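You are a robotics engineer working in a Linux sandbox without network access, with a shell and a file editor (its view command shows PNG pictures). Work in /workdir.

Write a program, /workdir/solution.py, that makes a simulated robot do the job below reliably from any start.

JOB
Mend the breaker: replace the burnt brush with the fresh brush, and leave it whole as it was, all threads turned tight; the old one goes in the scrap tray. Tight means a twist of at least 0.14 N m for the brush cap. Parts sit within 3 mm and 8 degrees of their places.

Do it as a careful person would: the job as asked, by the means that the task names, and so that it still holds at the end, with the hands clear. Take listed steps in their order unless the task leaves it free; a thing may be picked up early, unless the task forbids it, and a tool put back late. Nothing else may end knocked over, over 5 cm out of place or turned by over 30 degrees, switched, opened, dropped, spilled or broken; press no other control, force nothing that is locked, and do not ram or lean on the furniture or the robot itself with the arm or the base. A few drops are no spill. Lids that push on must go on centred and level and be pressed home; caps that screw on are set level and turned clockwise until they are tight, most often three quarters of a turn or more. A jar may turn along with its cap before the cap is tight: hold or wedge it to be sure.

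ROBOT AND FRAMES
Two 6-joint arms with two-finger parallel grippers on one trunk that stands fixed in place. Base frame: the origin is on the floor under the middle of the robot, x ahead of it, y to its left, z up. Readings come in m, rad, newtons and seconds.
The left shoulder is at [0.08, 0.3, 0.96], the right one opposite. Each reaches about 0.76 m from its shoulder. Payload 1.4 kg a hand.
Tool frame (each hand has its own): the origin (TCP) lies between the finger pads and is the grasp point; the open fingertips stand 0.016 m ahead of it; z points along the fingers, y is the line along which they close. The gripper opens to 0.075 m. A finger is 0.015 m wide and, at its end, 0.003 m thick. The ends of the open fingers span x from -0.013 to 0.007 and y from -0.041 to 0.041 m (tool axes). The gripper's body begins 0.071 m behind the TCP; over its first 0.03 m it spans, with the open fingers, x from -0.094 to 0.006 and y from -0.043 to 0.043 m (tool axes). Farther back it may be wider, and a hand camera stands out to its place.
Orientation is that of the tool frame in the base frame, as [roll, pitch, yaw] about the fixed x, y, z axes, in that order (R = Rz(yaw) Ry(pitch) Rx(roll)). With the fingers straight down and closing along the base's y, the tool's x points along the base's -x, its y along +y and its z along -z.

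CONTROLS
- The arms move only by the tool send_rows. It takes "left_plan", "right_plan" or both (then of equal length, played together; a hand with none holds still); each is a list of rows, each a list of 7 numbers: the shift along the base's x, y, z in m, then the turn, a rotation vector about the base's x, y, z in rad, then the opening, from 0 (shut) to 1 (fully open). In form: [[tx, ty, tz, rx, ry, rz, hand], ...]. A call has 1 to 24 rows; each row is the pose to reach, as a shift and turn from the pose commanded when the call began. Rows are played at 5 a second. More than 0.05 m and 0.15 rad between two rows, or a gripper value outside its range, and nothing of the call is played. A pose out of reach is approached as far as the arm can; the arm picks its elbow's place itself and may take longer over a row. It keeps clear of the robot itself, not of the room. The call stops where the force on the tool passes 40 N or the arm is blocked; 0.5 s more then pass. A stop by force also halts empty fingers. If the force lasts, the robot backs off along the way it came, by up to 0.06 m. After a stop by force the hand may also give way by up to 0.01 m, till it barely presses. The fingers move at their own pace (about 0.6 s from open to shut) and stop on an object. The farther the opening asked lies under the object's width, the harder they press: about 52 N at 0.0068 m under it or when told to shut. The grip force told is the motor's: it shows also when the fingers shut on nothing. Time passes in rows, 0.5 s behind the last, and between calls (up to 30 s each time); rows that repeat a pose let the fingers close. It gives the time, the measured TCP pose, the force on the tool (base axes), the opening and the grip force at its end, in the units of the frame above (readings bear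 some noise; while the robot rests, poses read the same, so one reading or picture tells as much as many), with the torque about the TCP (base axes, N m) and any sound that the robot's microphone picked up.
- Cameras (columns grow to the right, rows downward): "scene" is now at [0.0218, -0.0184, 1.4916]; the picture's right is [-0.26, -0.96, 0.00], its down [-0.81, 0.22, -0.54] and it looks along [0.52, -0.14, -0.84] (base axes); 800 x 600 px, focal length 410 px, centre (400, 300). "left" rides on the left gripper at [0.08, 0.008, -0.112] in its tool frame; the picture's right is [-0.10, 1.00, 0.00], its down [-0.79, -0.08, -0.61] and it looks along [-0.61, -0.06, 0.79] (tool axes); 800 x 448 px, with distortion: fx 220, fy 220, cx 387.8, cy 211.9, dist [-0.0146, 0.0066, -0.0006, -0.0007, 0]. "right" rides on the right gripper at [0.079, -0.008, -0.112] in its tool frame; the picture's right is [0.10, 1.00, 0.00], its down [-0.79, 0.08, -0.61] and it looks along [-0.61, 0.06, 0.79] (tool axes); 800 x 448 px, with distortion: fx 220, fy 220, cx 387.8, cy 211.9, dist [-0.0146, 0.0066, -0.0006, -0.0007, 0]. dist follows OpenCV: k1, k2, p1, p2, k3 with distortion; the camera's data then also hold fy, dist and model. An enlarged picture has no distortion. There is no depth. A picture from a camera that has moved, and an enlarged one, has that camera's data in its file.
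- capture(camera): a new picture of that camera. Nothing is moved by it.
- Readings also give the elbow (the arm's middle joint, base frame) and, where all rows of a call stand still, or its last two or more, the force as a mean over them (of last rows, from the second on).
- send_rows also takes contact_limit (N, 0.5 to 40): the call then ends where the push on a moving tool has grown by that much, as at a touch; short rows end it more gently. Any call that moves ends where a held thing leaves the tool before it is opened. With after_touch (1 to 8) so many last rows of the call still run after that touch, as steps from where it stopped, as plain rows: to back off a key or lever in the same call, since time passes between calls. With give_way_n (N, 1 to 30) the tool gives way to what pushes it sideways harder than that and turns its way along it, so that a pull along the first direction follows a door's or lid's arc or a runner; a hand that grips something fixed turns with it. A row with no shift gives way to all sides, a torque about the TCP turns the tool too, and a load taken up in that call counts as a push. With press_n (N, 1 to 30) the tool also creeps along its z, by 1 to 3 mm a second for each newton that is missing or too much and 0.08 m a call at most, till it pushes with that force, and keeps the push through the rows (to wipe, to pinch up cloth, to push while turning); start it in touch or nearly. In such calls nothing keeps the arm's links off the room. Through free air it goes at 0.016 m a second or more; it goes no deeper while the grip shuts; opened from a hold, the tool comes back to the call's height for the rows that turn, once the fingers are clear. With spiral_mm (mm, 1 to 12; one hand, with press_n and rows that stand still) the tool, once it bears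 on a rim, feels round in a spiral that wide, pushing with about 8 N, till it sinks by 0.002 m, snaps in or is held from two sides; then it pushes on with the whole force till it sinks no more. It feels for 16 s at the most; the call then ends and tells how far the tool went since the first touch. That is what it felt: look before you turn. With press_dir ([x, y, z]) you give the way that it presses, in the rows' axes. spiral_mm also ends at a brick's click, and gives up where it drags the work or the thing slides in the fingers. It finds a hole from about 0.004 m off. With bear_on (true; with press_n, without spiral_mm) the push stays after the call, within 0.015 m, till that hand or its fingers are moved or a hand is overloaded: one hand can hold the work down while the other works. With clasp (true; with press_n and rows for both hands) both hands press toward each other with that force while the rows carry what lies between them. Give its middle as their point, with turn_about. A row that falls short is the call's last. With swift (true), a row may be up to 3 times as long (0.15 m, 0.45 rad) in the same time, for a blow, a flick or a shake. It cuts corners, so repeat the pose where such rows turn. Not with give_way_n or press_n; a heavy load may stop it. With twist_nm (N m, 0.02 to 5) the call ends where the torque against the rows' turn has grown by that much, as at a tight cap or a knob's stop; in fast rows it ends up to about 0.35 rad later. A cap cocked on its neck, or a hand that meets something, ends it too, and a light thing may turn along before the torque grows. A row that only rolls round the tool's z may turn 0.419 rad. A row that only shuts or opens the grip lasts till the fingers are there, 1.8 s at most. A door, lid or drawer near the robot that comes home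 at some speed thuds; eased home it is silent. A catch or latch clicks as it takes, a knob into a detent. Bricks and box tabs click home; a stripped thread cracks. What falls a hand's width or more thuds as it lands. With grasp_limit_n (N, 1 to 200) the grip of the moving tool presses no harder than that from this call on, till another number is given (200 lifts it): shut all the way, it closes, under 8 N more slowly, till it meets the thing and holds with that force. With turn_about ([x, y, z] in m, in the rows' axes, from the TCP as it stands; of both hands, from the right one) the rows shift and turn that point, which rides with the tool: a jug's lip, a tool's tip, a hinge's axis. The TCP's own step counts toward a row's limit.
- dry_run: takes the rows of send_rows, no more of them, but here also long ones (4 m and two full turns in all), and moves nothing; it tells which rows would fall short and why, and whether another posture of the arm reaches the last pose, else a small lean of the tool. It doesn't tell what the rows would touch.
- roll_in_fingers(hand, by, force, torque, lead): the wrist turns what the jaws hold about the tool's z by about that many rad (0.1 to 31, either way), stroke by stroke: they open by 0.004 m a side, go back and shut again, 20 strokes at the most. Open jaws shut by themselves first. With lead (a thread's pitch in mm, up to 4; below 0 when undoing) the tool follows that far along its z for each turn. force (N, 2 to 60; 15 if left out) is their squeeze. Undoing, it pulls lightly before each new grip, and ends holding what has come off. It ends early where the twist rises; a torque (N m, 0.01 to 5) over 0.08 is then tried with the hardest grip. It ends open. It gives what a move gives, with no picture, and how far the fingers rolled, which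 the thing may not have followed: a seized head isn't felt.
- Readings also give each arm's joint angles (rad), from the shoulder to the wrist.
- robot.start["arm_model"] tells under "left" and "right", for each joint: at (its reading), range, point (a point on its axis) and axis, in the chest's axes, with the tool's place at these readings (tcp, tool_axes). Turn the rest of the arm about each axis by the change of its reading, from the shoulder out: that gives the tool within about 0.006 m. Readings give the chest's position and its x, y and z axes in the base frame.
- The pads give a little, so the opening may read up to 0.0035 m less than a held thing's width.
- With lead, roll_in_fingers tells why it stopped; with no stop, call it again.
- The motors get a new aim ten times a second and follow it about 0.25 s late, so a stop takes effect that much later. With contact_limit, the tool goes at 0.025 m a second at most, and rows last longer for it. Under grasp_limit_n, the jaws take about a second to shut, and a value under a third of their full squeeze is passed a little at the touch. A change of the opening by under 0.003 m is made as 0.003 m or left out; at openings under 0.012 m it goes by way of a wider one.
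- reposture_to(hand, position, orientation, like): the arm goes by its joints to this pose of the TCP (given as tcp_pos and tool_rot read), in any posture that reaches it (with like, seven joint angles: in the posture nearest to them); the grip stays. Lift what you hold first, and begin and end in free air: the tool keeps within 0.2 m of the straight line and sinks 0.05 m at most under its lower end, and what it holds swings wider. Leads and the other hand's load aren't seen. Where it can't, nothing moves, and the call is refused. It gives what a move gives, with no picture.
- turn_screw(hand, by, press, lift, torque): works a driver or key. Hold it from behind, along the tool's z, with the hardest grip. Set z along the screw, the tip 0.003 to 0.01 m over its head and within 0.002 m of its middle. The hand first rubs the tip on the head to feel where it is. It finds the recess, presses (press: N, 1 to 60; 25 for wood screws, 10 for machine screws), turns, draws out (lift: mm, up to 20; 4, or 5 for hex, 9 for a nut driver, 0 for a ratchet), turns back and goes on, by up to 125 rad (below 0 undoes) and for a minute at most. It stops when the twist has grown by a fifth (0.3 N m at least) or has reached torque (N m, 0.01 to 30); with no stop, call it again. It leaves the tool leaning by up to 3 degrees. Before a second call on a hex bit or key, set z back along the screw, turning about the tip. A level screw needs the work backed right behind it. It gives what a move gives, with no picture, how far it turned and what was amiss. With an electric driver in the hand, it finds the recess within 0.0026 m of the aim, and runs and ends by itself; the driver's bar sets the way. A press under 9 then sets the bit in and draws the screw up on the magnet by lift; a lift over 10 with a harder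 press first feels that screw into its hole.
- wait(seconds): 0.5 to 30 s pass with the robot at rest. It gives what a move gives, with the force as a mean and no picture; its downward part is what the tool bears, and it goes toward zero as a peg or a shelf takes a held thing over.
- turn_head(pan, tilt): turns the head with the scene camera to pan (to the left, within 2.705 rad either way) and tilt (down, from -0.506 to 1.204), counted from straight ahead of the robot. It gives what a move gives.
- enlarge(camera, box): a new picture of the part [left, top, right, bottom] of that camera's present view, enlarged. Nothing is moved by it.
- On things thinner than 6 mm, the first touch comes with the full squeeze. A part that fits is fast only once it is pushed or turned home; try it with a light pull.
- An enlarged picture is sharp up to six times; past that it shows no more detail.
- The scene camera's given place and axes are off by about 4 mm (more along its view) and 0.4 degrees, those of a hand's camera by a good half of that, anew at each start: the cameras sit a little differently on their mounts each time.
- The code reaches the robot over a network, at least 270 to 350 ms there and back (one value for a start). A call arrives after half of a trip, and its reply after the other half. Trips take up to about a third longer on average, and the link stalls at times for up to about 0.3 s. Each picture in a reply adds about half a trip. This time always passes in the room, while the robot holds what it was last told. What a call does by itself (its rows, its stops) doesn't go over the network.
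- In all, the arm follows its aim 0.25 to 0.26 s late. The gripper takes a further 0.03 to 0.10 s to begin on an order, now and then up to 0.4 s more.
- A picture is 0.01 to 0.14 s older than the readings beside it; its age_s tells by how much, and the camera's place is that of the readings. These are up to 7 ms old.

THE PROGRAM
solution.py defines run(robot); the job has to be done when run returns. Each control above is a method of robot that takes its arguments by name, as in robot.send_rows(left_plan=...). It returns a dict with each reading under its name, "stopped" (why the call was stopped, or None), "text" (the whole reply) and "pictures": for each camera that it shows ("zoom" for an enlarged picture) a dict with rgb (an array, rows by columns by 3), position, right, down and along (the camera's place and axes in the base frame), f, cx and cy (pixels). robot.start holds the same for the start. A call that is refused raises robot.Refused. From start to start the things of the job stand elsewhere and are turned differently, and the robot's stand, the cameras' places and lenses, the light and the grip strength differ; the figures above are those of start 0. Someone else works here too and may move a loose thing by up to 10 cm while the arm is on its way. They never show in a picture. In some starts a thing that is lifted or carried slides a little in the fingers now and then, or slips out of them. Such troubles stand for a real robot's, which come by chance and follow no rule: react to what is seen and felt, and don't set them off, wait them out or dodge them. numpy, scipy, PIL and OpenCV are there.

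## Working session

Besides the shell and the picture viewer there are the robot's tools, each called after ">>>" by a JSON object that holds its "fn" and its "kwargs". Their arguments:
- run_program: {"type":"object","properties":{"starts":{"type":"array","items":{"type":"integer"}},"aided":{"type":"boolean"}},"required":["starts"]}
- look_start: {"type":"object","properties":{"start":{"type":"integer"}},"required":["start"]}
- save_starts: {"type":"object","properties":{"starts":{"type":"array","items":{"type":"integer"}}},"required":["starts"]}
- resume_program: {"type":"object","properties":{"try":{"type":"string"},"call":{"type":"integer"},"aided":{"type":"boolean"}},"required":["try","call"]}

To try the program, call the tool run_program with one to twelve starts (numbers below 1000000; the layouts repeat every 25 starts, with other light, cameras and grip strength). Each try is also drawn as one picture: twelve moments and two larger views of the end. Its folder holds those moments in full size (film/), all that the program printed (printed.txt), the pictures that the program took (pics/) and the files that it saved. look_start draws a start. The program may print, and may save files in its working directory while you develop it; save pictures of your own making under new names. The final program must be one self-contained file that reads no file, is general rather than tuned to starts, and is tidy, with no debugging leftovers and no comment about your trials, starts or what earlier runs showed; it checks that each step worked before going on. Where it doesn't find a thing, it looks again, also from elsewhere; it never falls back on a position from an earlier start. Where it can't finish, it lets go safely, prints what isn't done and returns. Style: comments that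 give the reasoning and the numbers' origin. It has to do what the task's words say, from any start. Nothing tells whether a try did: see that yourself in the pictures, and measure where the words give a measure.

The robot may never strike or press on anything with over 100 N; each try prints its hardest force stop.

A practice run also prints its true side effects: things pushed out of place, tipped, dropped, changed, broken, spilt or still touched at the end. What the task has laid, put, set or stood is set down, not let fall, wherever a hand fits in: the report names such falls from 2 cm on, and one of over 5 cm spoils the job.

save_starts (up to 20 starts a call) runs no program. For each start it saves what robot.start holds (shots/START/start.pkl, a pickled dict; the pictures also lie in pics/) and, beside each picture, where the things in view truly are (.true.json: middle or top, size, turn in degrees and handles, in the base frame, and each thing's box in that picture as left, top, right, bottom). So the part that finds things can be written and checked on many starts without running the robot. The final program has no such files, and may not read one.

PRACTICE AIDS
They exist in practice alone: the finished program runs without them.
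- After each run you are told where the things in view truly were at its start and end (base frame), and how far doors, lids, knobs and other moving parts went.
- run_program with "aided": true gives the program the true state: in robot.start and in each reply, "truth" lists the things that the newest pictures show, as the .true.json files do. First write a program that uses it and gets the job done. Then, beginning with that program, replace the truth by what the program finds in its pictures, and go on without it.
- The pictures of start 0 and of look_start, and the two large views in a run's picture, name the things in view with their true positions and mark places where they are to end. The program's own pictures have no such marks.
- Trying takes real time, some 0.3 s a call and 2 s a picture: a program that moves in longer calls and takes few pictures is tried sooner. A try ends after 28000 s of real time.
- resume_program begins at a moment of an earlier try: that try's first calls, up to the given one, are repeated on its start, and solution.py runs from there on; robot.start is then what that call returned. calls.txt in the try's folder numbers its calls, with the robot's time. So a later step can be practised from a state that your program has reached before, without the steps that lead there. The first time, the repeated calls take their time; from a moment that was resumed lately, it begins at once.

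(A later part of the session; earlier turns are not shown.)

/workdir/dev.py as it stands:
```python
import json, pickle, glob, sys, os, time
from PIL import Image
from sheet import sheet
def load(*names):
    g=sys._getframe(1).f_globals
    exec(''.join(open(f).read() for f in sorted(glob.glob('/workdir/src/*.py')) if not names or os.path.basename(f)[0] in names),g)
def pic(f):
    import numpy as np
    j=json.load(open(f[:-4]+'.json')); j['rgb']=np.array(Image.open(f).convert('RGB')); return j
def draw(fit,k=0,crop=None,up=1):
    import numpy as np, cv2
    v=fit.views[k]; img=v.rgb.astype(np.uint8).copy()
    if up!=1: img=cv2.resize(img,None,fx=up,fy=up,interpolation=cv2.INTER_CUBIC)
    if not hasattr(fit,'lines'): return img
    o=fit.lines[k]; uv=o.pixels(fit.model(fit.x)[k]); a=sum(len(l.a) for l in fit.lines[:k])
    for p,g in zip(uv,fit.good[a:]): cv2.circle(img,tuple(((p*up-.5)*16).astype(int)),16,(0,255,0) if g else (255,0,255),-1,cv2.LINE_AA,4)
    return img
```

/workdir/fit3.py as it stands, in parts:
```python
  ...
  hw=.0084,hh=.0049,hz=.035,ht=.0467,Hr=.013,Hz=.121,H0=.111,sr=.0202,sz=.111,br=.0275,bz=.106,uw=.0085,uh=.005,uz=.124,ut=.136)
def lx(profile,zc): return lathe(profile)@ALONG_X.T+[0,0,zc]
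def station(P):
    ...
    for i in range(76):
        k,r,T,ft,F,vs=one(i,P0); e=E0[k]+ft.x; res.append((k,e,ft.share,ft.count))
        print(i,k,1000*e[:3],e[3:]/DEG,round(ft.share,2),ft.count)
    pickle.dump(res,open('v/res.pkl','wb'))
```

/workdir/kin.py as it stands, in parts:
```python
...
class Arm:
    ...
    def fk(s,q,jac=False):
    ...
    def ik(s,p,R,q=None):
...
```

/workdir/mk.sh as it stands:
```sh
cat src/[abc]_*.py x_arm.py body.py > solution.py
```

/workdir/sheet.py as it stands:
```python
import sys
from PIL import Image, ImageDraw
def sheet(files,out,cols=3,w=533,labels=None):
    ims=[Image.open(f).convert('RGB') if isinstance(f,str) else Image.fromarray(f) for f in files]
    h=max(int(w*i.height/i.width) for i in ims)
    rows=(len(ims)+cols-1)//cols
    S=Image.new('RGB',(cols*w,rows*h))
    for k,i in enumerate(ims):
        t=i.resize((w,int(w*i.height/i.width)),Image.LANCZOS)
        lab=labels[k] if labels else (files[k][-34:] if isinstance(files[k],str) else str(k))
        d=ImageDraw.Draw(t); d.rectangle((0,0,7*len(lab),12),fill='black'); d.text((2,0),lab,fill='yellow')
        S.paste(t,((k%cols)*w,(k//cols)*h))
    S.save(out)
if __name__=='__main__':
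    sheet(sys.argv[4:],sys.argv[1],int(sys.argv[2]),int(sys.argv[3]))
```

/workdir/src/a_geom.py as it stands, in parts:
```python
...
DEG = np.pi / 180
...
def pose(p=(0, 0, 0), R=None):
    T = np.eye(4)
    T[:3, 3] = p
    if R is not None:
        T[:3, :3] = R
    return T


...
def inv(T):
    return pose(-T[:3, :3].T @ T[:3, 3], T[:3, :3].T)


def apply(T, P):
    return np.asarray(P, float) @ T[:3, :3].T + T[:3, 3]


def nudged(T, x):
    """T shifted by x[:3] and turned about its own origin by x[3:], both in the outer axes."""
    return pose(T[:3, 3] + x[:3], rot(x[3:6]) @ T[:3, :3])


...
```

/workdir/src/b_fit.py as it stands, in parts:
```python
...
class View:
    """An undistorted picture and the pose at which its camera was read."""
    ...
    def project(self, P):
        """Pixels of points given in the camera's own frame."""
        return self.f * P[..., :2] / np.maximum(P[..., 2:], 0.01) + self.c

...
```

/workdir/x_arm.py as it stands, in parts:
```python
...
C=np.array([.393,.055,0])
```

```bash
cd /workdir && python3 - <<'E'
s=open('fit3.py').read()
s=s.replace("def lx(profile,zc)","P0.update({'Lx0': -0.1152, 'Lx1': -0.0548, 'Lh': 0.0152, 'Lz': 0.1049, 'Bx0': -0.1393, 'Bx1': 0.0437, 'Bh': 0.062, 'Bz': 0.0096, 'Kw': 0.026, 'Kh': 0.0221, 'Kz': 0.0134, 'r0': 0.046, 'zc': 0.058, 'xa': 0.0256, 'r1': 0.044, 'r2': 0.04, 'x2': 0.038, 'r3': 0.0299, 'x3': 0.044, 'fr': 0.049, 'f0': -0.1446, 'f1': -0.1369, 'hw': 0.0081, 'hh': 0.0047, 'hz': 0.0345, 'ht': 0.0467, 'Hr': 0.013, 'Hz': 0.1209, 'H0': 0.1117, 'sr': 0.0206, 'sz': 0.1109})\ndef lx(profile,zc)")
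s=s.replace("res.append((k,e,ft.share,ft.count))","res.append((k,e,ft.share,ft.count,ft.cov,np.array(r[k+'_joint angles'])[[0,1,3,4,5,6]],T,np.array(r[k+'_wrist_force']),np.array(r[k+'_wrist_torque'])))").replace("        print(i,k,1000","        if i%8==0: print(i,k,1000*ft.spread_left[:3],1000")
open('fit3.py','w').write(s)
E
python3 fit3.py; cat > errm2.py <<'E'
from dev import *; load('a','b','c')
from kin import Arm
np.set_printoptions(precision=2,suppress=True,linewidth=200)
res=pickle.load(open('v/res.pkl','rb')); st=pickle.load(open('shots/0/start.pkl','rb'))
def skew(p): return np.array([[0,-p[2],p[1]],[p[2],0,-p[0]],[-p[1],p[0],0]])
for side in('left','right'):
    a=Arm(st,side); D=[r for r in res if r[0]==side]
    def feats(i,which):
        q=D[i][5]; p,R,J,pts=a.fk(q,True); F=[];pr=[]
        if 'o' in which: F.append(J); pr+=[.05]*6
        if 'm' in which: F.append(np.block([[R,np.zeros((3,3))],[np.zeros((3,3)),R]])); pr+=[.003]*3+[.01]*3
        if 'g' in which:
            tau=np.array([sum(m*np.cross(c-pts[j],[0,0,-1])@J[3:,j] for m,c,k in [(1.2,(pts[1]+pts[2])/2,1),(1,(pts[2]+pts[3])/2,2),(.4,pts[4],3),(.8,(pts[5]+p)/2,5)] if k>=j) for j in range(6)])
            F.append(J*tau); pr+=[.05]*6
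        if 'b' in which:
            s=np.sign(q-D[i-1][5]) if i else np.zeros(6)
            F.append(J*s); pr+=[.005]*6
        if 'k' in which: F.append(J*(q-D[0][5])); pr+=[.02]*6
        if 's' in which: F.append(J*np.sin(q)); F.append(J*np.cos(q)); pr+=[.02]*12
        if 'B' in which: F.append(np.block([[np.eye(3),-skew(p-pts[0])],[np.zeros((3,3)),np.eye(3)]])); pr+=[.005]*3+[.02]*3
        if 'a' in which:
            for j in range(6):
                F.append(np.block([[-skew(p-pts[j])],[np.eye(3)]])); pr+=[.005]*3
        return np.hstack(F),np.array(pr)
    for which in('o','om','omb','omg','omgb','omgbk','omgbs','omgbB','omgba','omgbsBa'):
        A=[];y=[]
        for i in range(26):
            F,pr=feats(i,which); W=np.linalg.cholesky(np.linalg.inv(D[i][4]+np.diag(([.0005]*3+[.1*DEG]*3))**2)).T
            A.append(W@F); y.append(W@D[i][1])
        x=np.linalg.lstsq(np.vstack(A+[np.diag(1/pr)]),np.r_[np.concatenate(y),pr*0],rcond=None)[0]
        r=np.array([D[i][1]-feats(i,which)[0]@x for i in range(26)])
        print(side,which,1000*r[:,:3].std(0),r[:,3:].std(0)/DEG)
        if which in('om','omgb'): print('   off',x[:6]/DEG,'mount',x[6:9]*1000,x[9:12]/DEG,'rest',x[12:]/DEG)
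E
python3 errm2.py
```

```text
0 left [0.25 0.28 0.28] [ 0.06 -9.72  4.36] [-1.38 -5.65  3.28] 0.85 484
8 left [0.41 0.38 0.22] [ -4.01 -17.99   7.58] [-4.03 -4.46  3.25] 0.88 501
16 left [0.27 0.36 0.32] [-5.19 -8.8   6.96] [-1.7  -5.11  2.9 ] 0.89 407
24 left [0.2  0.12 0.13] [ -1.95 -19.94  10.59] [-3.89 -6.24  2.95] 0.92 684
32 left [0.13 0.1  0.09] [ -2.19 -14.42   6.06] [-2.99 -5.72  3.11] 0.91 789
40 right [0.18 0.16 0.15] [2.2  9.48 0.36] [ 1.6  -4.23 -1.73] 0.87 695
48 right [1.35 0.81 1.56] [2.21 8.34 0.74] [ 0.44 -4.53 -1.26] 0.84 181
56 right [0.74 0.33 0.58] [2.59 5.84 6.31] [ 0.89 -4.29 -1.72] 0.86 461
64 right [0.12 0.08 0.07] [-2.35 12.26  6.86] [ 2.89 -3.62 -1.54] 0.89 608
72 right [0.14 0.1  0.08] [-2.44 12.55  6.36] [ 2.91 -3.83 -1.46] 0.83 653
left o [1.11 3.31 3.91] [0.36 0.36 0.18]
left om [1.47 2.67 3.21] [0.36 0.33 0.19]
   off [ 1.55 -3.22  2.48 -4.54  0.61  4.43] mount [ 5.87 -1.3   0.14] [-0.17 -0.56 -0.14] rest []
left omb [1.37 2.77 2.44] [0.39 0.35 0.12]
left omg [1.34 2.67 1.67] [0.36 0.48 0.18]
left omgb [1.36 2.79 1.55] [0.35 0.44 0.13]
   off [ 1.65 -5.51  6.23 -4.61  0.79  4.52] mount [ 5.27 -1.51  2.85] [-0.13 -0.35 -0.14] rest [-0.    2.3  -7.91 10.76  6.65  0.48 -0.06  0.02 -0.05 -0.14 -0.08  0.06]
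left omgbk [1.2  2.06 1.57] [0.3  0.38 0.2 ]
left omgbs [1.16 2.01 1.42] [0.28 0.36 0.21]
left omgbB [0.84 0.71 0.92] [0.19 0.2  0.08]
left omgba [1.46 1.36 1.38] [0.25 0.37 0.1 ]
left omgbsBa [0.66 0.6  0.79] [0.16 0.18 0.08]
right o [1.79 2.69 2.74] [0.2  0.23 0.17]
right om [1.47 2.05 2.75] [0.34 0.29 0.17]
   off [ 1.57 -1.98  2.31 -3.9   1.18  2.7 ] mount [-1.81 -1.28  0.67] [ 0.3  -0.59  0.14] rest []
right omb [1.41 2.11 2.47] [0.32 0.29 0.12]
right omg [1.07 2.11 1.52] [0.33 0.3  0.17]
right omgb [0.95 2.13 1.52] [0.31 0.3  0.13]
   off [ 1.68 -4.6   4.9  -4.12  1.31  2.83] mount [-2.09 -1.47  3.01] [ 0.29 -0.34  0.15] rest [-0.    2.54 -4.77  5.12  0.67 -0.02 -0.08 -0.01  0.07 -0.06 -0.05  0.  ]
right omgbk [1.01 1.82 1.43] [0.31 0.27 0.15]
right omgbs [0.93 1.75 1.43] [0.3  0.27 0.15]
right omgbB [0.56 0.4  0.69] [0.17 0.13 0.13]
right omgba [0.88 0.94 1.14] [0.2  0.28 0.14]
right omgbsBa [0.44 0.42 0.7 ] [0.15 0.12 0.11]
```

```bash
cd /workdir && cat > body.py <<'E'
def run(robot):
    rng=np.random.default_rng(1); log=[]
    keep=lambda r:{k:v for k,v in r.items() if k not in('pictures','text')}
    log.append((None,keep(robot.start)))
    def send(D,n,hold=0):
        plan={k+'_plan':[[*map(float,D[k]*min(1,(i+1)/n)),1.] for i in range(n+hold)] for k in D}
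        r=robot.send_rows(**plan); log.append(((D,n,hold),keep(r)))
        if r['stopped']: print(r['stopped'])
    send({'left':np.array([-.02,-.06,.05,0,-.25,0]),'right':np.array([-.02,.06,.05,0,-.25,0])},5)
    at={k:np.zeros(6) for k in('left','right')}
    for i in range(110):
        s=[.03,.01,.005,.005,.003][i%5]; D={}
        for k in at:
            D[k]=np.clip(at[k]*.8+rng.uniform(-1,1,6)*s*np.array([1,1,.6,5,5,8]),-np.array([.03,.03,.02,.15,.15,.3]),[.03,.03,.02,.15,.15,.3])-at[k] if i%5==0 else rng.uniform(-1,1,6)*s*np.array([1,1,.6,4,4,4])
            at[k]=at[k]+D[k]
        send(D,4 if i%5==0 else 2,0 if i%2 else 2)
        if i%10==9: log.append((None,keep(robot.wait(seconds=2))))
    pickle.dump(log,open('log.pkl','wb'))
E
sh mk.sh
```

```text
(no output)
```

>>> {"fn": "run_program", "kwargs": {"starts": [0,1,2]}}

```text
start 0: the program ran to its end; ended at 197 s after 122 calls; force stops 0; side effects: none; picture: runs/011_start0/film.png
truly, at the start (base frame, m): fresh brush middle [0.435, -0.08, 0.765], turned -81.0 degrees; brush cover middle [0.393, 0.055, 0.866], turned -81.0 degrees; scrap top [0.288, -0.063, 0.744], turned -75.0 degrees; red tray middle [0.276, 0.376, 0.758], turned -81.0 degrees; scrap tray middle [0.288, -0.063, 0.754], turned -75.0 degrees; brush leaflet middle [0.622, 0.11, 0.873], turned -85.0 degrees
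truly, at the end (base frame, m): fresh brush middle [0.435, -0.08, 0.765], turned -81.0 degrees; brush cover middle [0.393, 0.055, 0.866], turned -81.0 degrees; scrap top [0.288, -0.063, 0.744], turned -75.0 degrees; scrap tray middle [0.288, -0.063, 0.754], turned -75.0 degrees; red tray middle [0.276, 0.376, 0.758], turned -81.0 degrees; brush leaflet middle [0.622, 0.11, 0.873], turned -85.0 degrees

start 1: the program ran to its end; ended at 209 s after 122 calls; force stops 0; side effects: none; picture: runs/011_start1/film.png
truly, at the start (base frame, m): fresh brush middle [0.485, 0.02, 0.765], turned -81.0 degrees; brush cover middle [0.443, 0.155, 0.866], turned -81.0 degrees; scrap top [0.322, -0.016, 0.744], turned -81.0 degrees; red tray middle [0.326, 0.476, 0.758], turned -81.0 degrees; brush leaflet middle [0.674, 0.255, 0.873], turned -77.0 degrees; scrap tray middle [0.322, -0.016, 0.754], turned -81.0 degrees
truly, at the end (base frame, m): fresh brush middle [0.485, 0.02, 0.765], turned -81.0 degrees; brush cover middle [0.443, 0.155, 0.866], turned -81.0 degrees; scrap top [0.322, -0.016, 0.744], turned -81.0 degrees; scrap tray middle [0.322, -0.016, 0.754], turned -81.0 degrees; brush leaflet middle [0.674, 0.255, 0.873], turned -77.0 degrees; red tray middle [0.326, 0.476, 0.758], turned -81.0 degrees

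start 2: the program ran to its end; ended at 205 s after 122 calls; force stops 0; side effects: none; picture: runs/011_start2/film.png
truly, at the start (base frame, m): fresh brush middle [0.485, -0.08, 0.765], turned -81.0 degrees; brush cover middle [0.443, 0.055, 0.866], turned -81.0 degrees; scrap top [0.351, -0.075, 0.744], turned -84.0 degrees; red tray middle [0.326, 0.376, 0.758], turned -81.0 degrees; scrap tray middle [0.351, -0.075, 0.754], turned -84.0 degrees; brush leaflet middle [0.664, 0.109, 0.873], turned -80.0 degrees
truly, at the end (base frame, m): fresh brush middle [0.485, -0.08, 0.765], turned -81.0 degrees; brush cover middle [0.443, 0.055, 0.866], turned -81.0 degrees; scrap top [0.351, -0.075, 0.744], turned -84.0 degrees; scrap tray middle [0.351, -0.075, 0.754], turned -84.0 degrees; red tray middle [0.326, 0.376, 0.758], turned -81.0 degrees; brush leaflet middle [0.664, 0.109, 0.873], turned -80.0 degrees
```

```bash
cd /workdir && python3 -c "import matplotlib; print(matplotlib.__version__)"; cat > lag.py <<'E'
from dev import *; load('a')
from kin import Arm
np.set_printoptions(precision=2,suppress=True,linewidth=200)
def rd(r,k): return pose(r[k+'_tcp_pos'],Rotation.from_euler('xyz',r[k+'_tool_rot']).as_matrix())
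W=260;Hh=170
img=np.full((Hh*6,W*6,3),255,np.uint8)
row=0
for s in range(3):
    log=pickle.load(open(f'runs/011_start{s}/log.pkl','rb')); st=log[0][1]
    for k in('left','right'):
        a=Arm(st,k); C=rd(st,k); qs=[];qc=[];F=[];hold=[]
        for m,r in log:
            if m: C=nudged(C,m[0][k])
            T=rd(r,k); q=a.ik(T[:3,3],T[:3,:3])[0]; qs.append(q); qc.append(a.ik(C[:3,3],C[:3,:3],q)[0]); hold.append(-1 if m is None else m[2])
            F.append(a.fk(q,True)[2].T@np.r_[r[k+'_wrist_force'],r[k+'_wrist_torque']])
        qs=np.array(qs);qc=np.array(qc);F=np.array(F);hold=np.array(hold); lag=(qc-qs)[1:]/DEG; dq=np.diff(qs,axis=0)/DEG; hold=hold[1:];F=F[1:]
        up=[lag[dq[:,j]>.15,j] for j in range(6)]; dn=[lag[dq[:,j]<-.15,j] for j in range(6)]
        print(s,k,'half',np.array([(u.mean()-d.mean())/2 for u,d in zip(up,dn)]),'mid',np.array([(u.mean()+d.mean())/2 for u,d in zip(up,dn)]),'sd',np.array([(u.std()+d.std())/2 for u,d in zip(up,dn)]),'wait',abs(dq[hold<0]).max(0),'kp',np.array([np.polyfit(lag[:,j]*DEG,F[:,j],1)[0] for j in range(6)]))
        for j in range(6):
            for x,y,h in zip(dq[:,j],lag[:,j],hold):
                u=int(W*j+W/2+np.arcsinh(x*2)*35); v=int(Hh*row+Hh/2-(y-lag[:,j].mean())*(90 if j<3 else 45))
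                cv2.circle(img,(u,v),2,(255,0,0) if h==0 else (0,0,255) if h>0 else (0,160,0),-1)
            cv2.rectangle(img,(W*j,Hh*row),(W*j+W,Hh*row+Hh),(0,0,0),1)
        row+=1
Image.fromarray(img).save('v/a.png')
E
python3 lag.py
```

```text
0 left half [0.27 0.55 0.55 0.39 0.34 0.34] mid [-0.03 -0.17  0.05 -0.1  -0.09 -0.01] sd [0.15 0.19 0.26 0.24 0.16 0.18] wait [0.12 0.08 0.17 0.13 0.26 0.17] kp [-16.67  14.74 -49.26  30.72   3.43  -3.22]
0 right half [0.21 0.55 0.54 0.39 0.4  0.39] mid [-0.03  0.02 -0.2   0.07  0.02  0.02] sd [0.16 0.2  0.26 0.22 0.15 0.18] wait [0.07 0.06 0.08 0.11 0.14 0.17] kp [-19.08  15.24 -49.86  28.66   3.08  -3.06]
1 left half [0.25 0.6  0.52 0.33 0.43 0.32] mid [ 0.06 -0.14 -0.05  0.01  0.09  0.04] sd [0.12 0.2  0.26 0.22 0.14 0.17] wait [0.17 0.16 0.19 0.11 0.15 0.11] kp [-13.9   14.16 -50.6   36.97   1.13  -3.09]
1 right half [0.24 0.58 0.53 0.43 0.48 0.42] mid [-0.06 -0.1   0.   -0.08 -0.06 -0.02] sd [0.13 0.2  0.25 0.21 0.16 0.21] wait [0.1  0.09 0.07 0.11 0.11 0.1 ] kp [-13.11  13.48 -45.25  28.63   2.19  -2.83]
2 left half [0.24 0.62 0.5  0.44 0.42 0.32] mid [ 0.03 -0.1  -0.04 -0.05  0.05  0.01] sd [0.13 0.2  0.3  0.24 0.17 0.15] wait [0.03 0.09 0.09 0.11 0.02 0.1 ] kp [-15.85  15.73 -49.74  29.52   0.97  -3.35]
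2 right half [0.16 0.59 0.58 0.45 0.37 0.36] mid [ 0.05  0.03 -0.1  -0.    0.04  0.08] sd [0.17 0.19 0.28 0.25 0.18 0.2 ] wait [0.1  0.1  0.14 0.1  0.16 0.31] kp [-14.9   14.15 -44.84  26.95  -0.21  -2.1 ]Traceback (most recent call last):
  File "<string>", line 1, in <module>
    import matplotlib; print(matplotlib.__version__)
    ^^^^^^^^^^^^^^^^^
ModuleNotFoundError: No module named 'matplotlib'
```

View /workdir/v/a.png

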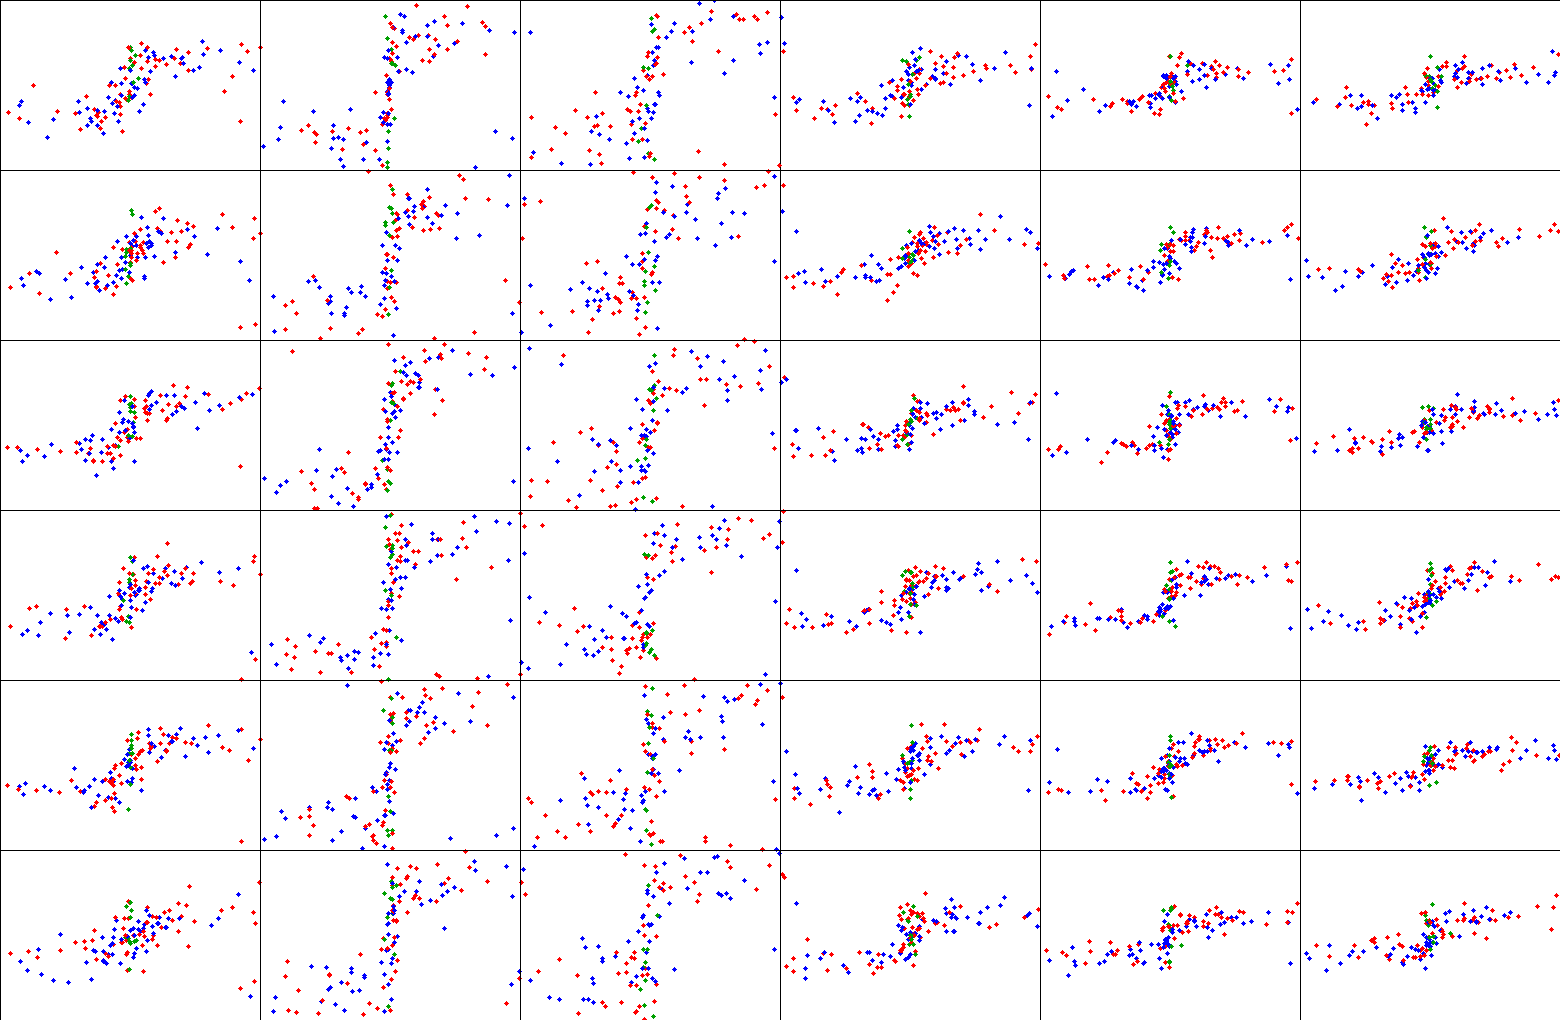

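```bash
cd /workdir && cat > lag2.py <<'E'
from dev import *; load('a')
from kin import Arm
from scipy.optimize import nnls
np.set_printoptions(precision=2,suppress=True,linewidth=200)
def rd(r,k): return pose(r[k+'_tcp_pos'],Rotation.from_euler('xyz',r[k+'_tool_rot']).as_matrix())
data=[]
for s in range(3):
    log=pickle.load(open(f'runs/011_start{s}/log.pkl','rb')); st=log[0][1]
    for k in('left','right'):
        a=Arm(st,k); C=rd(st,k); qs=[];qc=[];n=[];qr=[]
        for m,r in log:
            if m: C=nudged(C,m[0][k])
            T=rd(r,k); q=a.ik(T[:3,3],T[:3,:3])[0]; qs.append(q); qc.append(a.ik(C[:3,3],C[:3,:3],q)[0]); n.append(m[1] if m else 1); qr.append(np.array(r[k+'_joint angles'])[[0,1,3,4,5,6]])
        data.append((np.array(qs)/DEG,np.array(qc)/DEG,np.array(n),np.array(qr)/DEG))
pickle.dump(data,open('v/lag.pkl','wb'))
print('ik vs read',(data[0][0]-data[0][3]).std(0))
ds=[.05,.1,.2,.3,.4,.5,.6,.7,.85,1,1.3]
for j in range(6):
    out=[]
    for q,c,n,_ in data:
        dc=np.diff(c[:,j],prepend=c[0,j]); X=[]
        for d in ds:
            z=0;Z=[]
            for x in dc: z=np.clip(z+x,-d,d); Z.append(z)
            X.append(Z)
        X=np.array(X).T; v=np.clip(dc/n,-2,2); X=np.c_[X,v,-v,np.ones(len(v)),-np.ones(len(v))]
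        y=c[:,j]-q[:,j]; w=nnls(X[2:],y[2:])[0]; r=y-X@w
        out.append((r[2:].std(),np.diff(r)[2:][n[3:]==2].std(),w))
    print(j,np.array([o[0] for o in out]),np.array([o[1] for o in out]),np.mean([o[2] for o in out],0))
q,c,n,_=data[0]
for i in range(20,50): print(np.diff(c,axis=0)[i],np.diff(q,axis=0)[i],(c-q)[i+1])
E
python3 lag2.py
```

```text
ik vs read [0.04 0.06 0.06 0.06 0.05 0.05]
0 [0.11 0.13 0.09 0.11 0.1  0.13] [0.12 0.12 0.1  0.12 0.12 0.14] [0.41 0.   0.05 0.11 0.25 0.12 0.   0.01 0.01 0.   0.   0.03 0.   0.02 0.02]
1 [0.16 0.18 0.16 0.15 0.18 0.18] [0.15 0.22 0.17 0.15 0.18 0.18] [0.38 0.08 0.04 0.04 0.04 0.   0.43 0.31 0.   0.01 0.01 0.07 0.   0.   0.08]
2 [0.22 0.23 0.22 0.19 0.22 0.23] [0.23 0.26 0.24 0.2  0.24 0.25] [0.39 0.   0.13 0.02 0.23 0.29 0.17 0.06 0.   0.03 0.04 0.08 0.   0.01 0.06]
3 [0.19 0.19 0.19 0.18 0.19 0.19] [0.2  0.2  0.18 0.21 0.19 0.22] [0.75 0.   0.08 0.11 0.17 0.16 0.16 0.04 0.01 0.02 0.02 0.06 0.   0.01 0.04]
4 [0.13 0.13 0.12 0.13 0.13 0.15] [0.15 0.16 0.14 0.14 0.14 0.2 ] [0.23 0.07 0.   0.18 0.14 0.23 0.08 0.11 0.02 0.03 0.01 0.04 0.   0.03 0.02]
5 [0.15 0.15 0.14 0.16 0.13 0.16] [0.17 0.19 0.18 0.16 0.18 0.16] [0.81 0.11 0.01 0.15 0.13 0.24 0.01 0.03 0.03 0.01 0.02 0.06 0.   0.03 0.  ]
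[ 0.96 -1.35  1.36 -0.48  1.01  1.77] [ 0.32 -0.36  0.38 -0.39  0.47  1.01] [ 0.15 -0.79  0.68 -0.38  0.09  0.2 ]
[ 0.53 -0.37  0.65 -0.17  0.48  1.07] [ 0.26 -0.48  0.7  -0.01 -0.01  0.58] [ 0.42 -0.68  0.63 -0.53  0.58  0.69]
[ 0. -0.  0. -0.  0.  0.] [ 0.   -0.02  0.04 -0.02  0.    0.  ] [ 0.41 -0.66  0.59 -0.5   0.58  0.69]
[ 3.29 -4.83  7.13 -2.71 -0.4  -1.45] [ 3.32 -5.17  7.25 -2.58  0.02 -0.55] [ 0.38 -0.33  0.46 -0.64  0.16 -0.21]
[-0.77 -2.45  3.85 -4.03 -0.97 -2.53] [-0.14 -2.1   3.59 -3.87 -0.46 -2.36] [-0.24 -0.68  0.72 -0.81 -0.34 -0.39]
[ 1.18  1.83 -1.25  0.32  1.12  0.4 ] [ 0.85  0.65 -0.15  0.01  0.47  0.08] [ 0.09  0.51 -0.38 -0.49  0.3  -0.07]
[-1.05  0.55  0.02 -1.11 -1.56 -1.51] [-0.47  0.66 -0.14 -0.67 -0.9  -1.18] [-0.49  0.4  -0.23 -0.93 -0.35 -0.39]
[-0.5  -0.32  0.72 -1.11 -0.38  0.32] [-0.54 -0.08  0.09 -1.15 -0.29 -0.03] [-0.46  0.15  0.41 -0.89 -0.45 -0.04]
[-0.36 -1.18 -1.95  5.67  0.12  5.34] [-0.51 -0.37 -1.08  4.41  0.09  4.84] [-0.3  -0.65 -0.46  0.37 -0.42  0.46]
[ 1.96  2.04 -1.75  1.15  2.53  1.56] [ 1.5   0.83 -1.33  0.92  2.01  1.85] [ 0.16  0.55 -0.89  0.6   0.1   0.17]
[ 0.44 -1.25  1.18 -1.2  -0.86 -0.23] [ 0.4  -0.11  0.07 -0.08 -0.32  0.05] [ 0.21 -0.59  0.22 -0.53 -0.44 -0.11]
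[ 1.16  0.33 -0.57 -0.06  1.42  1.01] [ 1.06 -0.03  0.02 -0.3   0.57  0.4 ] [ 0.31 -0.23 -0.38 -0.29  0.4   0.5 ]
[ 0.08 -0.29  0.5  -0.09  0.42 -0.38] [-0.02 -0.04  0.03 -0.1   0.17 -0.02] [ 0.41 -0.47  0.09 -0.28  0.66  0.13]
[ 0.  0. -0.  0.  0.  0.] [ 0.08  0.06 -0.1   0.    0.26  0.08] [ 0.32 -0.53  0.18 -0.28  0.4   0.05]
[  2.02  14.71 -21.17  17.15   0.13   9.28] [  2.01  13.74 -20.46  16.64   0.63   9.  ] [ 0.33  0.44 -0.52  0.23 -0.1   0.33]
[ 0.91 -2.21  2.61 -1.53  0.91  2.99] [ 1.01 -0.91  1.72 -1.06  0.64  2.8 ] [ 0.24 -0.87  0.37 -0.24  0.17  0.52]
[ 0.47 -1.06  1.48 -0.98  0.34 -0.54] [ 0.36 -0.96  0.96 -0.53  0.26 -0.01] [ 0.35 -0.98  0.9  -0.69  0.26 -0.01]
[-0.58  1.52 -1.61  1.01 -0.7   0.66] [-0.22  0.07 -0.11  0.13 -0.21  0.18] [-0.01  0.48 -0.61  0.18 -0.23  0.47]
[-0.05 -0.21 -0.17  0.26 -0.61 -0.58] [ 0.06  0.11 -0.24  0.17 -0.29  0.05] [-0.12  0.15 -0.54  0.27 -0.55 -0.17]
[-0.1  -0.01  0.86 -3.22  2.14  0.35] [-0.06  0.14  0.09 -2.23  1.24 -0.04] [-0.16 -0.    0.23 -0.72  0.35  0.23]
[-1.08  0.62 -1.24  1.79 -0.9  -2.38] [-1.05  0.18 -0.36  0.62 -0.21 -1.72] [-0.19  0.44 -0.66  0.46 -0.33 -0.42]
[ 0.11  1.3  -1.45  1.09  0.5  -0.67] [-0.01  1.12 -1.37  0.92  0.07 -0.64] [-0.07  0.61 -0.73  0.64  0.09 -0.46]
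[-1.14  0.02  0.57 -0.62 -1.17 -1.19] [-0.76  0.18 -0.09  0.17 -0.56 -1.25] [-0.46  0.45 -0.06 -0.16 -0.52 -0.4 ]
[-0.46  0.22 -0.56  0.41 -0.35  0.03] [-0.79  0.54 -0.35  0.06 -0.5  -0.38] [-0.13  0.12 -0.28  0.2  -0.37  0.02]
[ 0.  0. -0.  0.  0.  0.] [-0.01  0.04 -0.05  0.03  0.02  0.11] [-0.13  0.09 -0.23  0.17 -0.4  -0.09]
[-4.8  -1.22  3.19 -7.14 -7.49  5.85] [-4.51 -0.15  1.9  -6.34 -7.14  5.46] [-0.42 -0.98  1.06 -0.63 -0.74  0.3 ]
[ 0.75  0.43 -1.53  3.12  1.19 -1.31] [ 0.28 -0.03 -0.17  2.19  0.26 -0.67] [ 0.06 -0.51 -0.3   0.3   0.19 -0.34]
[ 0.78 -0.87  1.43 -0.76  0.56 -0.33] [ 0.55 -0.41  0.15 -0.12  0.58 -0.22] [ 0.3  -0.98  0.98 -0.34  0.16 -0.45]
[-0.54  0.66 -0.67 -0.03  0.07  0.31] [-0.14 -0.01  0.2  -0.18  0.02 -0.13] [-0.11 -0.31  0.12 -0.18  0.21 -0.02]
[-0.13  0.14 -0.05  0.19 -0.11 -0.64] [-0.12 -0.01 -0.03  0.02 -0.03 -0.5 ] [-0.12 -0.16  0.09 -0.02  0.13 -0.15]
```

```bash
cd /workdir && python3 - <<'E'
s=open('errm2.py').read()
s=s.replace("for which in('o','om','omb','omg','omgb','omgbk','omgbs','omgbB','omgba','omgbsBa'):","for which in('oB','obB','ogbB','omgbB','omgbkB','omgbsB','omgbaB'):").replace("if which in('om','omgb'): print('   off',x[:6]/DEG,'mount',x[6:9]*1000,x[9:12]/DEG,'rest',x[12:]/DEG)","if which in('omgbB',): print('   off',x[:6]/DEG,'mount',x[6:9]*1000,x[9:12]/DEG,'sag',x[12:18]/DEG,'back',x[18:24]/DEG,'base',x[24:27]*1000,x[27:]/DEG)")
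open('errm2.py','w').write(s)
E
python3 errm2.py; grep -h -o '"stopped[^,]*' -r runs/00[6-9]*/calls.txt | sort | uniq -c | head; grep -h STOP runs/00*/printed.txt | cut -c1-200 | sort | uniq -c | sort -rn | head -20; grep -h NOTE runs/00*/printed.txt | cut -c1-250 | sort | uniq -c | sort -rn | head; sed -n 30,36p runs/009_start0/calls.txt | cut -c1-300
```

```text
left oB [1.31 1.13 0.98] [0.21 0.25 0.18]
left obB [1.16 0.94 0.95] [0.2  0.21 0.08]
left ogbB [1.04 0.88 0.94] [0.19 0.22 0.08]
left omgbB [0.84 0.71 0.92] [0.19 0.2  0.08]
   off [ 0.01  1.09 -0.79 -5.97  0.74  3.02] mount [-1.75 -1.79 -4.29] [ 0.08 -0.07 -0.07] sag [ 0.   -0.47  1.68  0.79  1.74  0.  ] back [-0.16 -0.   -0.01 -0.04 -0.07  0.03] base [-25.32   1.03   3.84] [-0.18 -0.58 -0.  ]
left omgbkB [0.74 0.69 0.89] [0.18 0.19 0.08]
left omgbsB [0.69 0.6  0.8 ] [0.17 0.18 0.08]
left omgbaB [0.8  0.69 0.92] [0.19 0.19 0.08]
right oB [1.66 2.31 0.97] [0.28 0.14 0.18]
right obB [1.42 2.03 0.82] [0.24 0.15 0.15]
right ogbB [1.34 1.99 0.82] [0.23 0.16 0.14]
right omgbB [0.56 0.4  0.69] [0.17 0.13 0.13]
   off [ 0.1   0.07 -0.96 -3.92  1.12  1.5 ] mount [-4.83 -1.38 -0.28] [-0.04 -0.13  0.1 ] sag [ 0.    0.27  1.16 -0.51  0.8  -0.2 ] back [-0.14 -0.03  0.03 -0.02 -0.09 -0.01] base [-18.67  -0.97   1.55] [-0.34 -0.19  0.02]
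right omgbkB [0.52 0.4  0.68] [0.16 0.12 0.12]
right omgbsB [0.48 0.41 0.67] [0.15 0.12 0.12]
right omgbaB [0.52 0.39 0.7 ] [0.17 0.13 0.13]
      2   STOP stopped in row 3 (left hand): the held thing left the tool; the commanded pose is now the measured one
      1   STOP stopped in row 8 (left hand): the force on the tool changed by as much as was asked; the commanded pose now lies on the row's line, as far along as the tool got
      1   STOP stopped in row 4 (left hand): the force on the tool changed by as much as was asked; the commanded pose now lies on the row's line, as far along as the tool got
      1   STOP stopped in row 2 (left hand): the held thing left the tool; the commanded pose is now the measured one
      2   NOTE ['stopped in row 3 (left hand): the held thing left the tool; the commanded pose is now the measured one']
      1   NOTE ['stopped in row 2 (left hand): the held thing left the tool; the commanded pose is now the measured one']
      1   NOTE ['heard: pop']
      1   NOTE ["stopped in row 8 (left hand): the force on the tool changed by as much as was asked; the commanded pose now lies on the row's line, as far along as the tool got"]
      1   NOTE ["stopped in row 4 (left hand): the force on the tool changed by as much as was asked; the commanded pose now lies on the row's line, as far along as the tool got"]
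      1   NOTE ["left hand out of reach, approached as far as the arm can: row 5 (row 5: the arm would meet the robot's body; short by 0.004 m and 0.0 rad)"]
30 33.7 s send_rows
31 35.1 s send_rows
32 36.5 s send_rows
33 37.9 s send_rows
34 39.8 s send_rows
35 40.1 s enlarge
36 41.3 s send_rows
```

```bash
cd /workdir && ls runs/00[6-9]_start0/pics/*zoom.png | awk -F/ '{print $2"/"$4}' | tr '\n' ' '
```

```text
006_start0/004_zoom.png 006_start0/008_zoom.png 006_start0/012_zoom.png 006_start0/015_zoom.png 006_start0/019_zoom.png 006_start0/022_zoom.png 006_start0/026_zoom.png 006_start0/028_zoom.png 006_start0/042_zoom.png 006_start0/045_zoom.png 006_start0/050_zoom.png 006_start0/053_zoom.png 006_start0/056_zoom.png 006_start0/060_zoom.png 006_start0/063_zoom.png 006_start0/064_zoom.png 006_start0/068_zoom.png 006_start0/071_zoom.png 006_start0/072_zoom.png 006_start0/076_zoom.png 006_start0/079_zoom.png 006_start0/080_zoom.png 007_start0/089_zoom.png 007_start0/092_zoom.png 007_start0/096_zoom.png 007_start0/099_zoom.png 007_start0/103_zoom.png 007_start0/106_zoom.png 007_start0/110_zoom.png 007_start0/113_zoom.png 007_start0/117_zoom.png 007_start0/120_zoom.png 007_start0/124_zoom.png 007_start0/127_zoom.png 007_start0/137_zoom.png 007_start0/139_zoom.png 007_start0/154_zoom.png 007_start0/156_zoom.png 007_start0/172_zoom.png 007_start0/174_zoom.png 007_start0/189_zoom.png 007_start0/191_zoom.png 007_start0/206_zoom.png 007_start0/208_zoom.png 008_start0/219_zoom.png 008_start0/222_zoom.png 008_start0/225_zoom.png 008_start0/230_zoom.png 008_start0/232_zoom.png 008_start0/234_zoom.png 008_start0/236_zoom.png 008_start0/238_zoom.png 008_start0/240_zoom.png 008_start0/247_zoom.png 008_start0/250_zoom.png 008_start0/253_zoom.png 008_start0/258_zoom.png 008_start0/260_zoom.png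 008_start0/262_zoom.png 008_start0/264_zoom.png 008_start0/266_zoom.png 008_start0/268_zoom.png 008_start0/275_zoom.png 008_start0/279_zoom.png 008_start0/281_zoom.png 008_start0/284_zoom.png 008_start0/286_zoom.png 008_start0/288_zoom.png 008_start0/290_zoom.png 008_start0/296_zoom.png 008_start0/300_zoom.png 008_start0/303_zoom.png 008_start0/307_zoom.png 008_start0/309_zoom.png 008_start0/311_zoom.png 008_start0/313_zoom.png 008_start0/316_zoom.png 008_start0/318_zoom.png 008_start0/324_zoom.png 008_start0/327_zoom.png 008_start0/330_zoom.png 008_start0/335_zoom.png 008_start0/337_zoom.png 008_start0/339_zoom.png 008_start0/341_zoom.png 008_start0/343_zoom.png 008_start0/345_zoom.png 008_start0/351_zoom.png 008_start0/354_zoom.png 008_start0/358_zoom.png 008_start0/360_zoom.png 008_start0/363_zoom.png 008_start0/367_zoom.png 008_start0/370_zoom.png 008_start0/371_zoom.png 008_start0/374_zoom.png 008_start0/377_zoom.png 008_start0/378_zoom.png 008_start0/381_zoom.png 008_start0/384_zoom.png 008_start0/385_zoom.png 009_start0/387_zoom.png 009_start0/391_zoom.png 009_start0/394_zoom.png 009_start0/397_zoom.png 009_start0/405_zoom.png 009_start0/408_zoom.png 009_start0/413_zoom.png 009_start0/415_zoom.png 009_start0/418_zoom.png 009_start0/422_zoom.png 009_start0/425_zoom.png 009_start0/426_zoom.png 009_start0/430_zoom.png 009_start0/433_zoom.png 009_start0/434_zoom.png 009_start0/437_zoom.png 009_start0/440_zoom.png 009_start0/441_zoom.png 
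```

```bash
cd /workdir && python3 sheet.py v/a.png 3 533 runs/006_start0/pics/{028,045,060,079}_zoom.png runs/007_start0/pics/{103,127}_zoom.png runs/008_start0/pics/{370,377,384}_zoom.png runs/009_start0/pics/{387,391,397}_zoom.png
```

```text
(no output)
```

View /workdir/v/a.png

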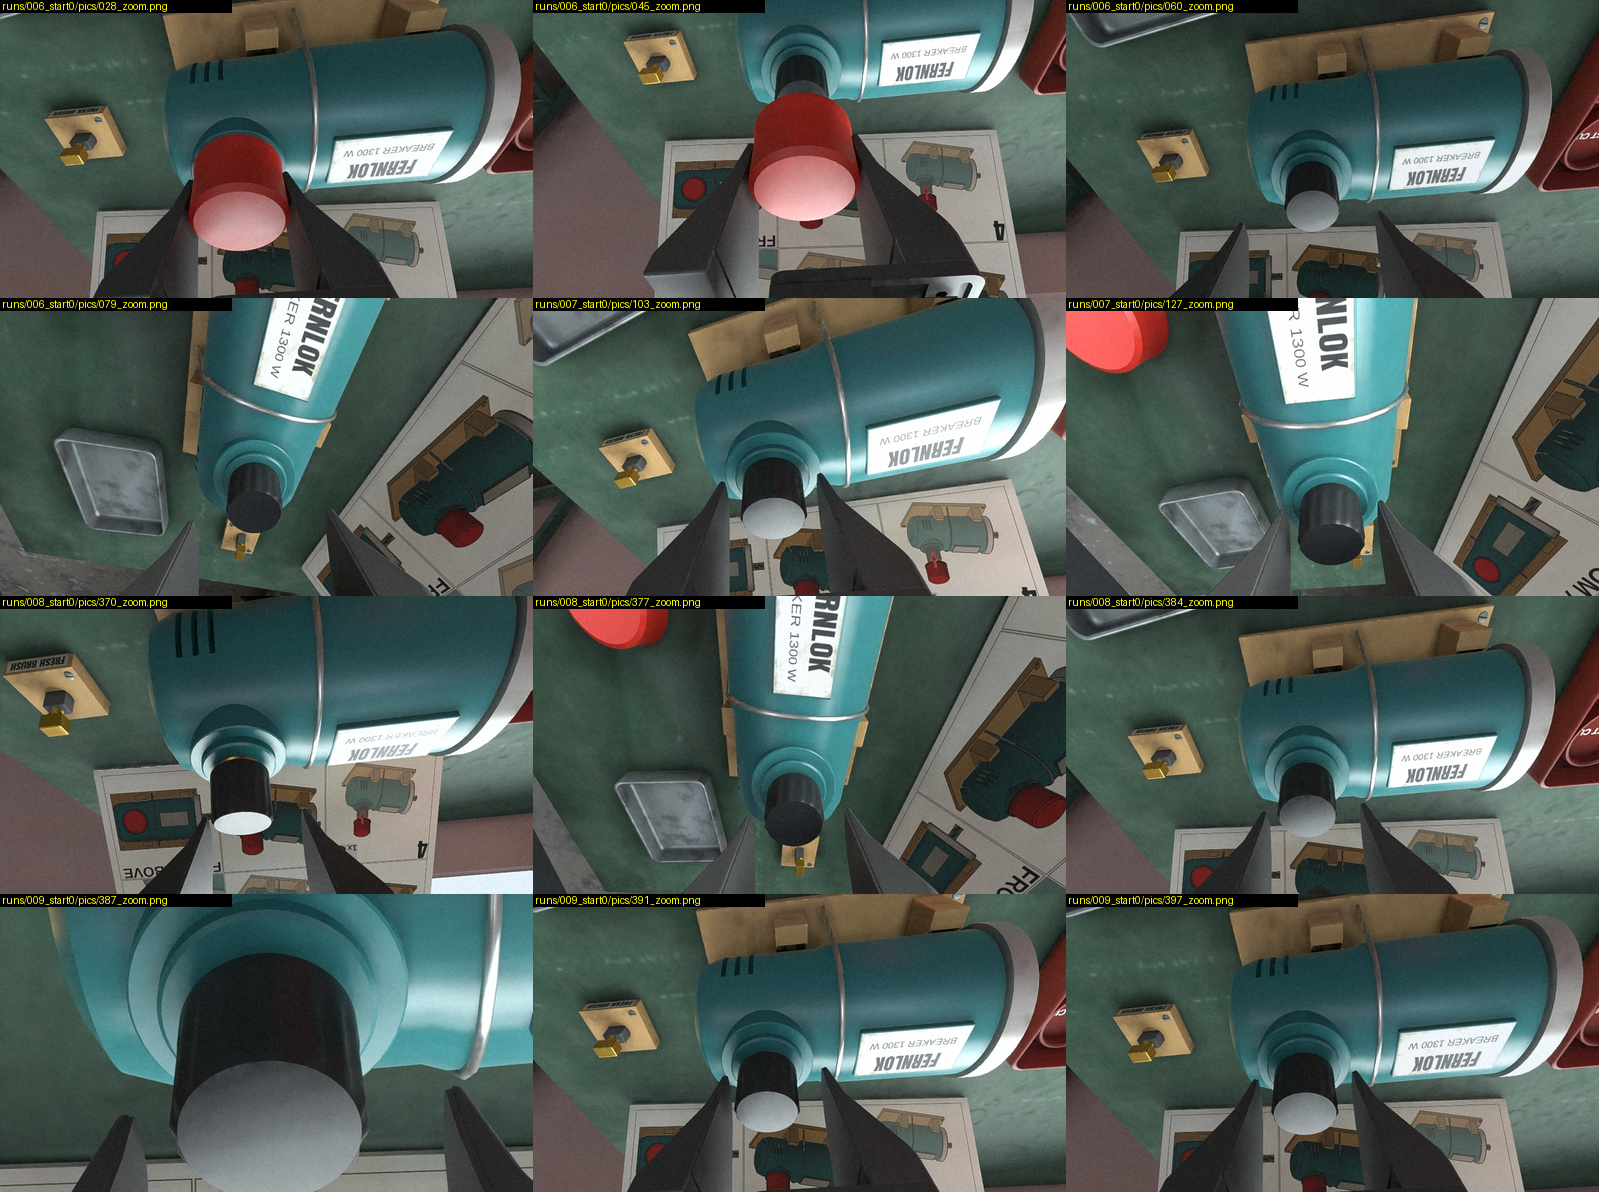

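```bash
cd /workdir && cat > rect.py <<'E'
from dev import *; load('a','b')
ims=[]
for s in (0,1,3,5,8,11,13,17):
    st=pickle.load(open(f'shots/{s}/start.pkl','rb')); v=View(st['pictures']['scene'])
    X,Y=np.meshgrid(np.arange(.7,.1,-.002),np.arange(.65,-.45,-.002),indexing='ij')
    uv=v.project(apply(inv(v.read),np.stack([X,Y,0*X+.74],-1))).astype(np.float32)
    im=cv2.remap(v.rgb.astype(np.uint8),uv[...,0]-.5,uv[...,1]-.5,cv2.INTER_LINEAR)
    for x in np.arange(.2,.7,.1):
        for y in np.arange(-.4,.65,.1): cv2.circle(im,(int((.65-y)/.002),int((.7-x)/.002)),2 if abs(y)>.01 else 4,(255,255,0),-1)
    ims.append(im); print(s,st['head pan, tilt'],st['pictures']['scene']['position'],st['left_tcp_pos'],st['right_tcp_pos'])
sheet(ims,'v/a.png',2,780)
E
python3 rect.py
```

```text
0 [-0.267, 1.0] [ 0.0218 -0.0184  1.4916] [0.3927, 0.2967, 0.8884] [0.3925, -0.303, 0.8852]
1 [-0.187, 1.162] [ 0.0121 -0.011   1.4811] [0.3963, 0.3016, 0.8865] [0.3976, -0.3023, 0.8849]
3 [0.613, 1.045] [0.0092 0.0387 1.4886] [0.3977, 0.2991, 0.8858] [0.3984, -0.3019, 0.8852]
5 [-0.365, 0.974] [ 0.0212 -0.0256  1.4936] [0.3928, 0.2971, 0.8927] [0.3966, -0.3037, 0.8848]
8 [0.119, 1.063] [0.0198 0.0078 1.4875] [0.3985, 0.3044, 0.887] [0.3984, -0.3034, 0.8853]
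11 [-0.003, 1.201] [ 1.030e-02 -2.000e-04  1.479e+00] [0.3967, 0.3012, 0.8852] [0.3967, -0.3001, 0.8846]
13 [0.023, 1.073] [1.9500e-02 1.4000e-03 1.4867e+00] [0.3965, 0.3017, 0.886] [0.3968, -0.301, 0.8849]
17 [0.017, 0.925] [2.8800e-02 1.2000e-03 1.4971e+00] [0.393, 0.2992, 0.8884] [0.3984, -0.3008, 0.885]
```

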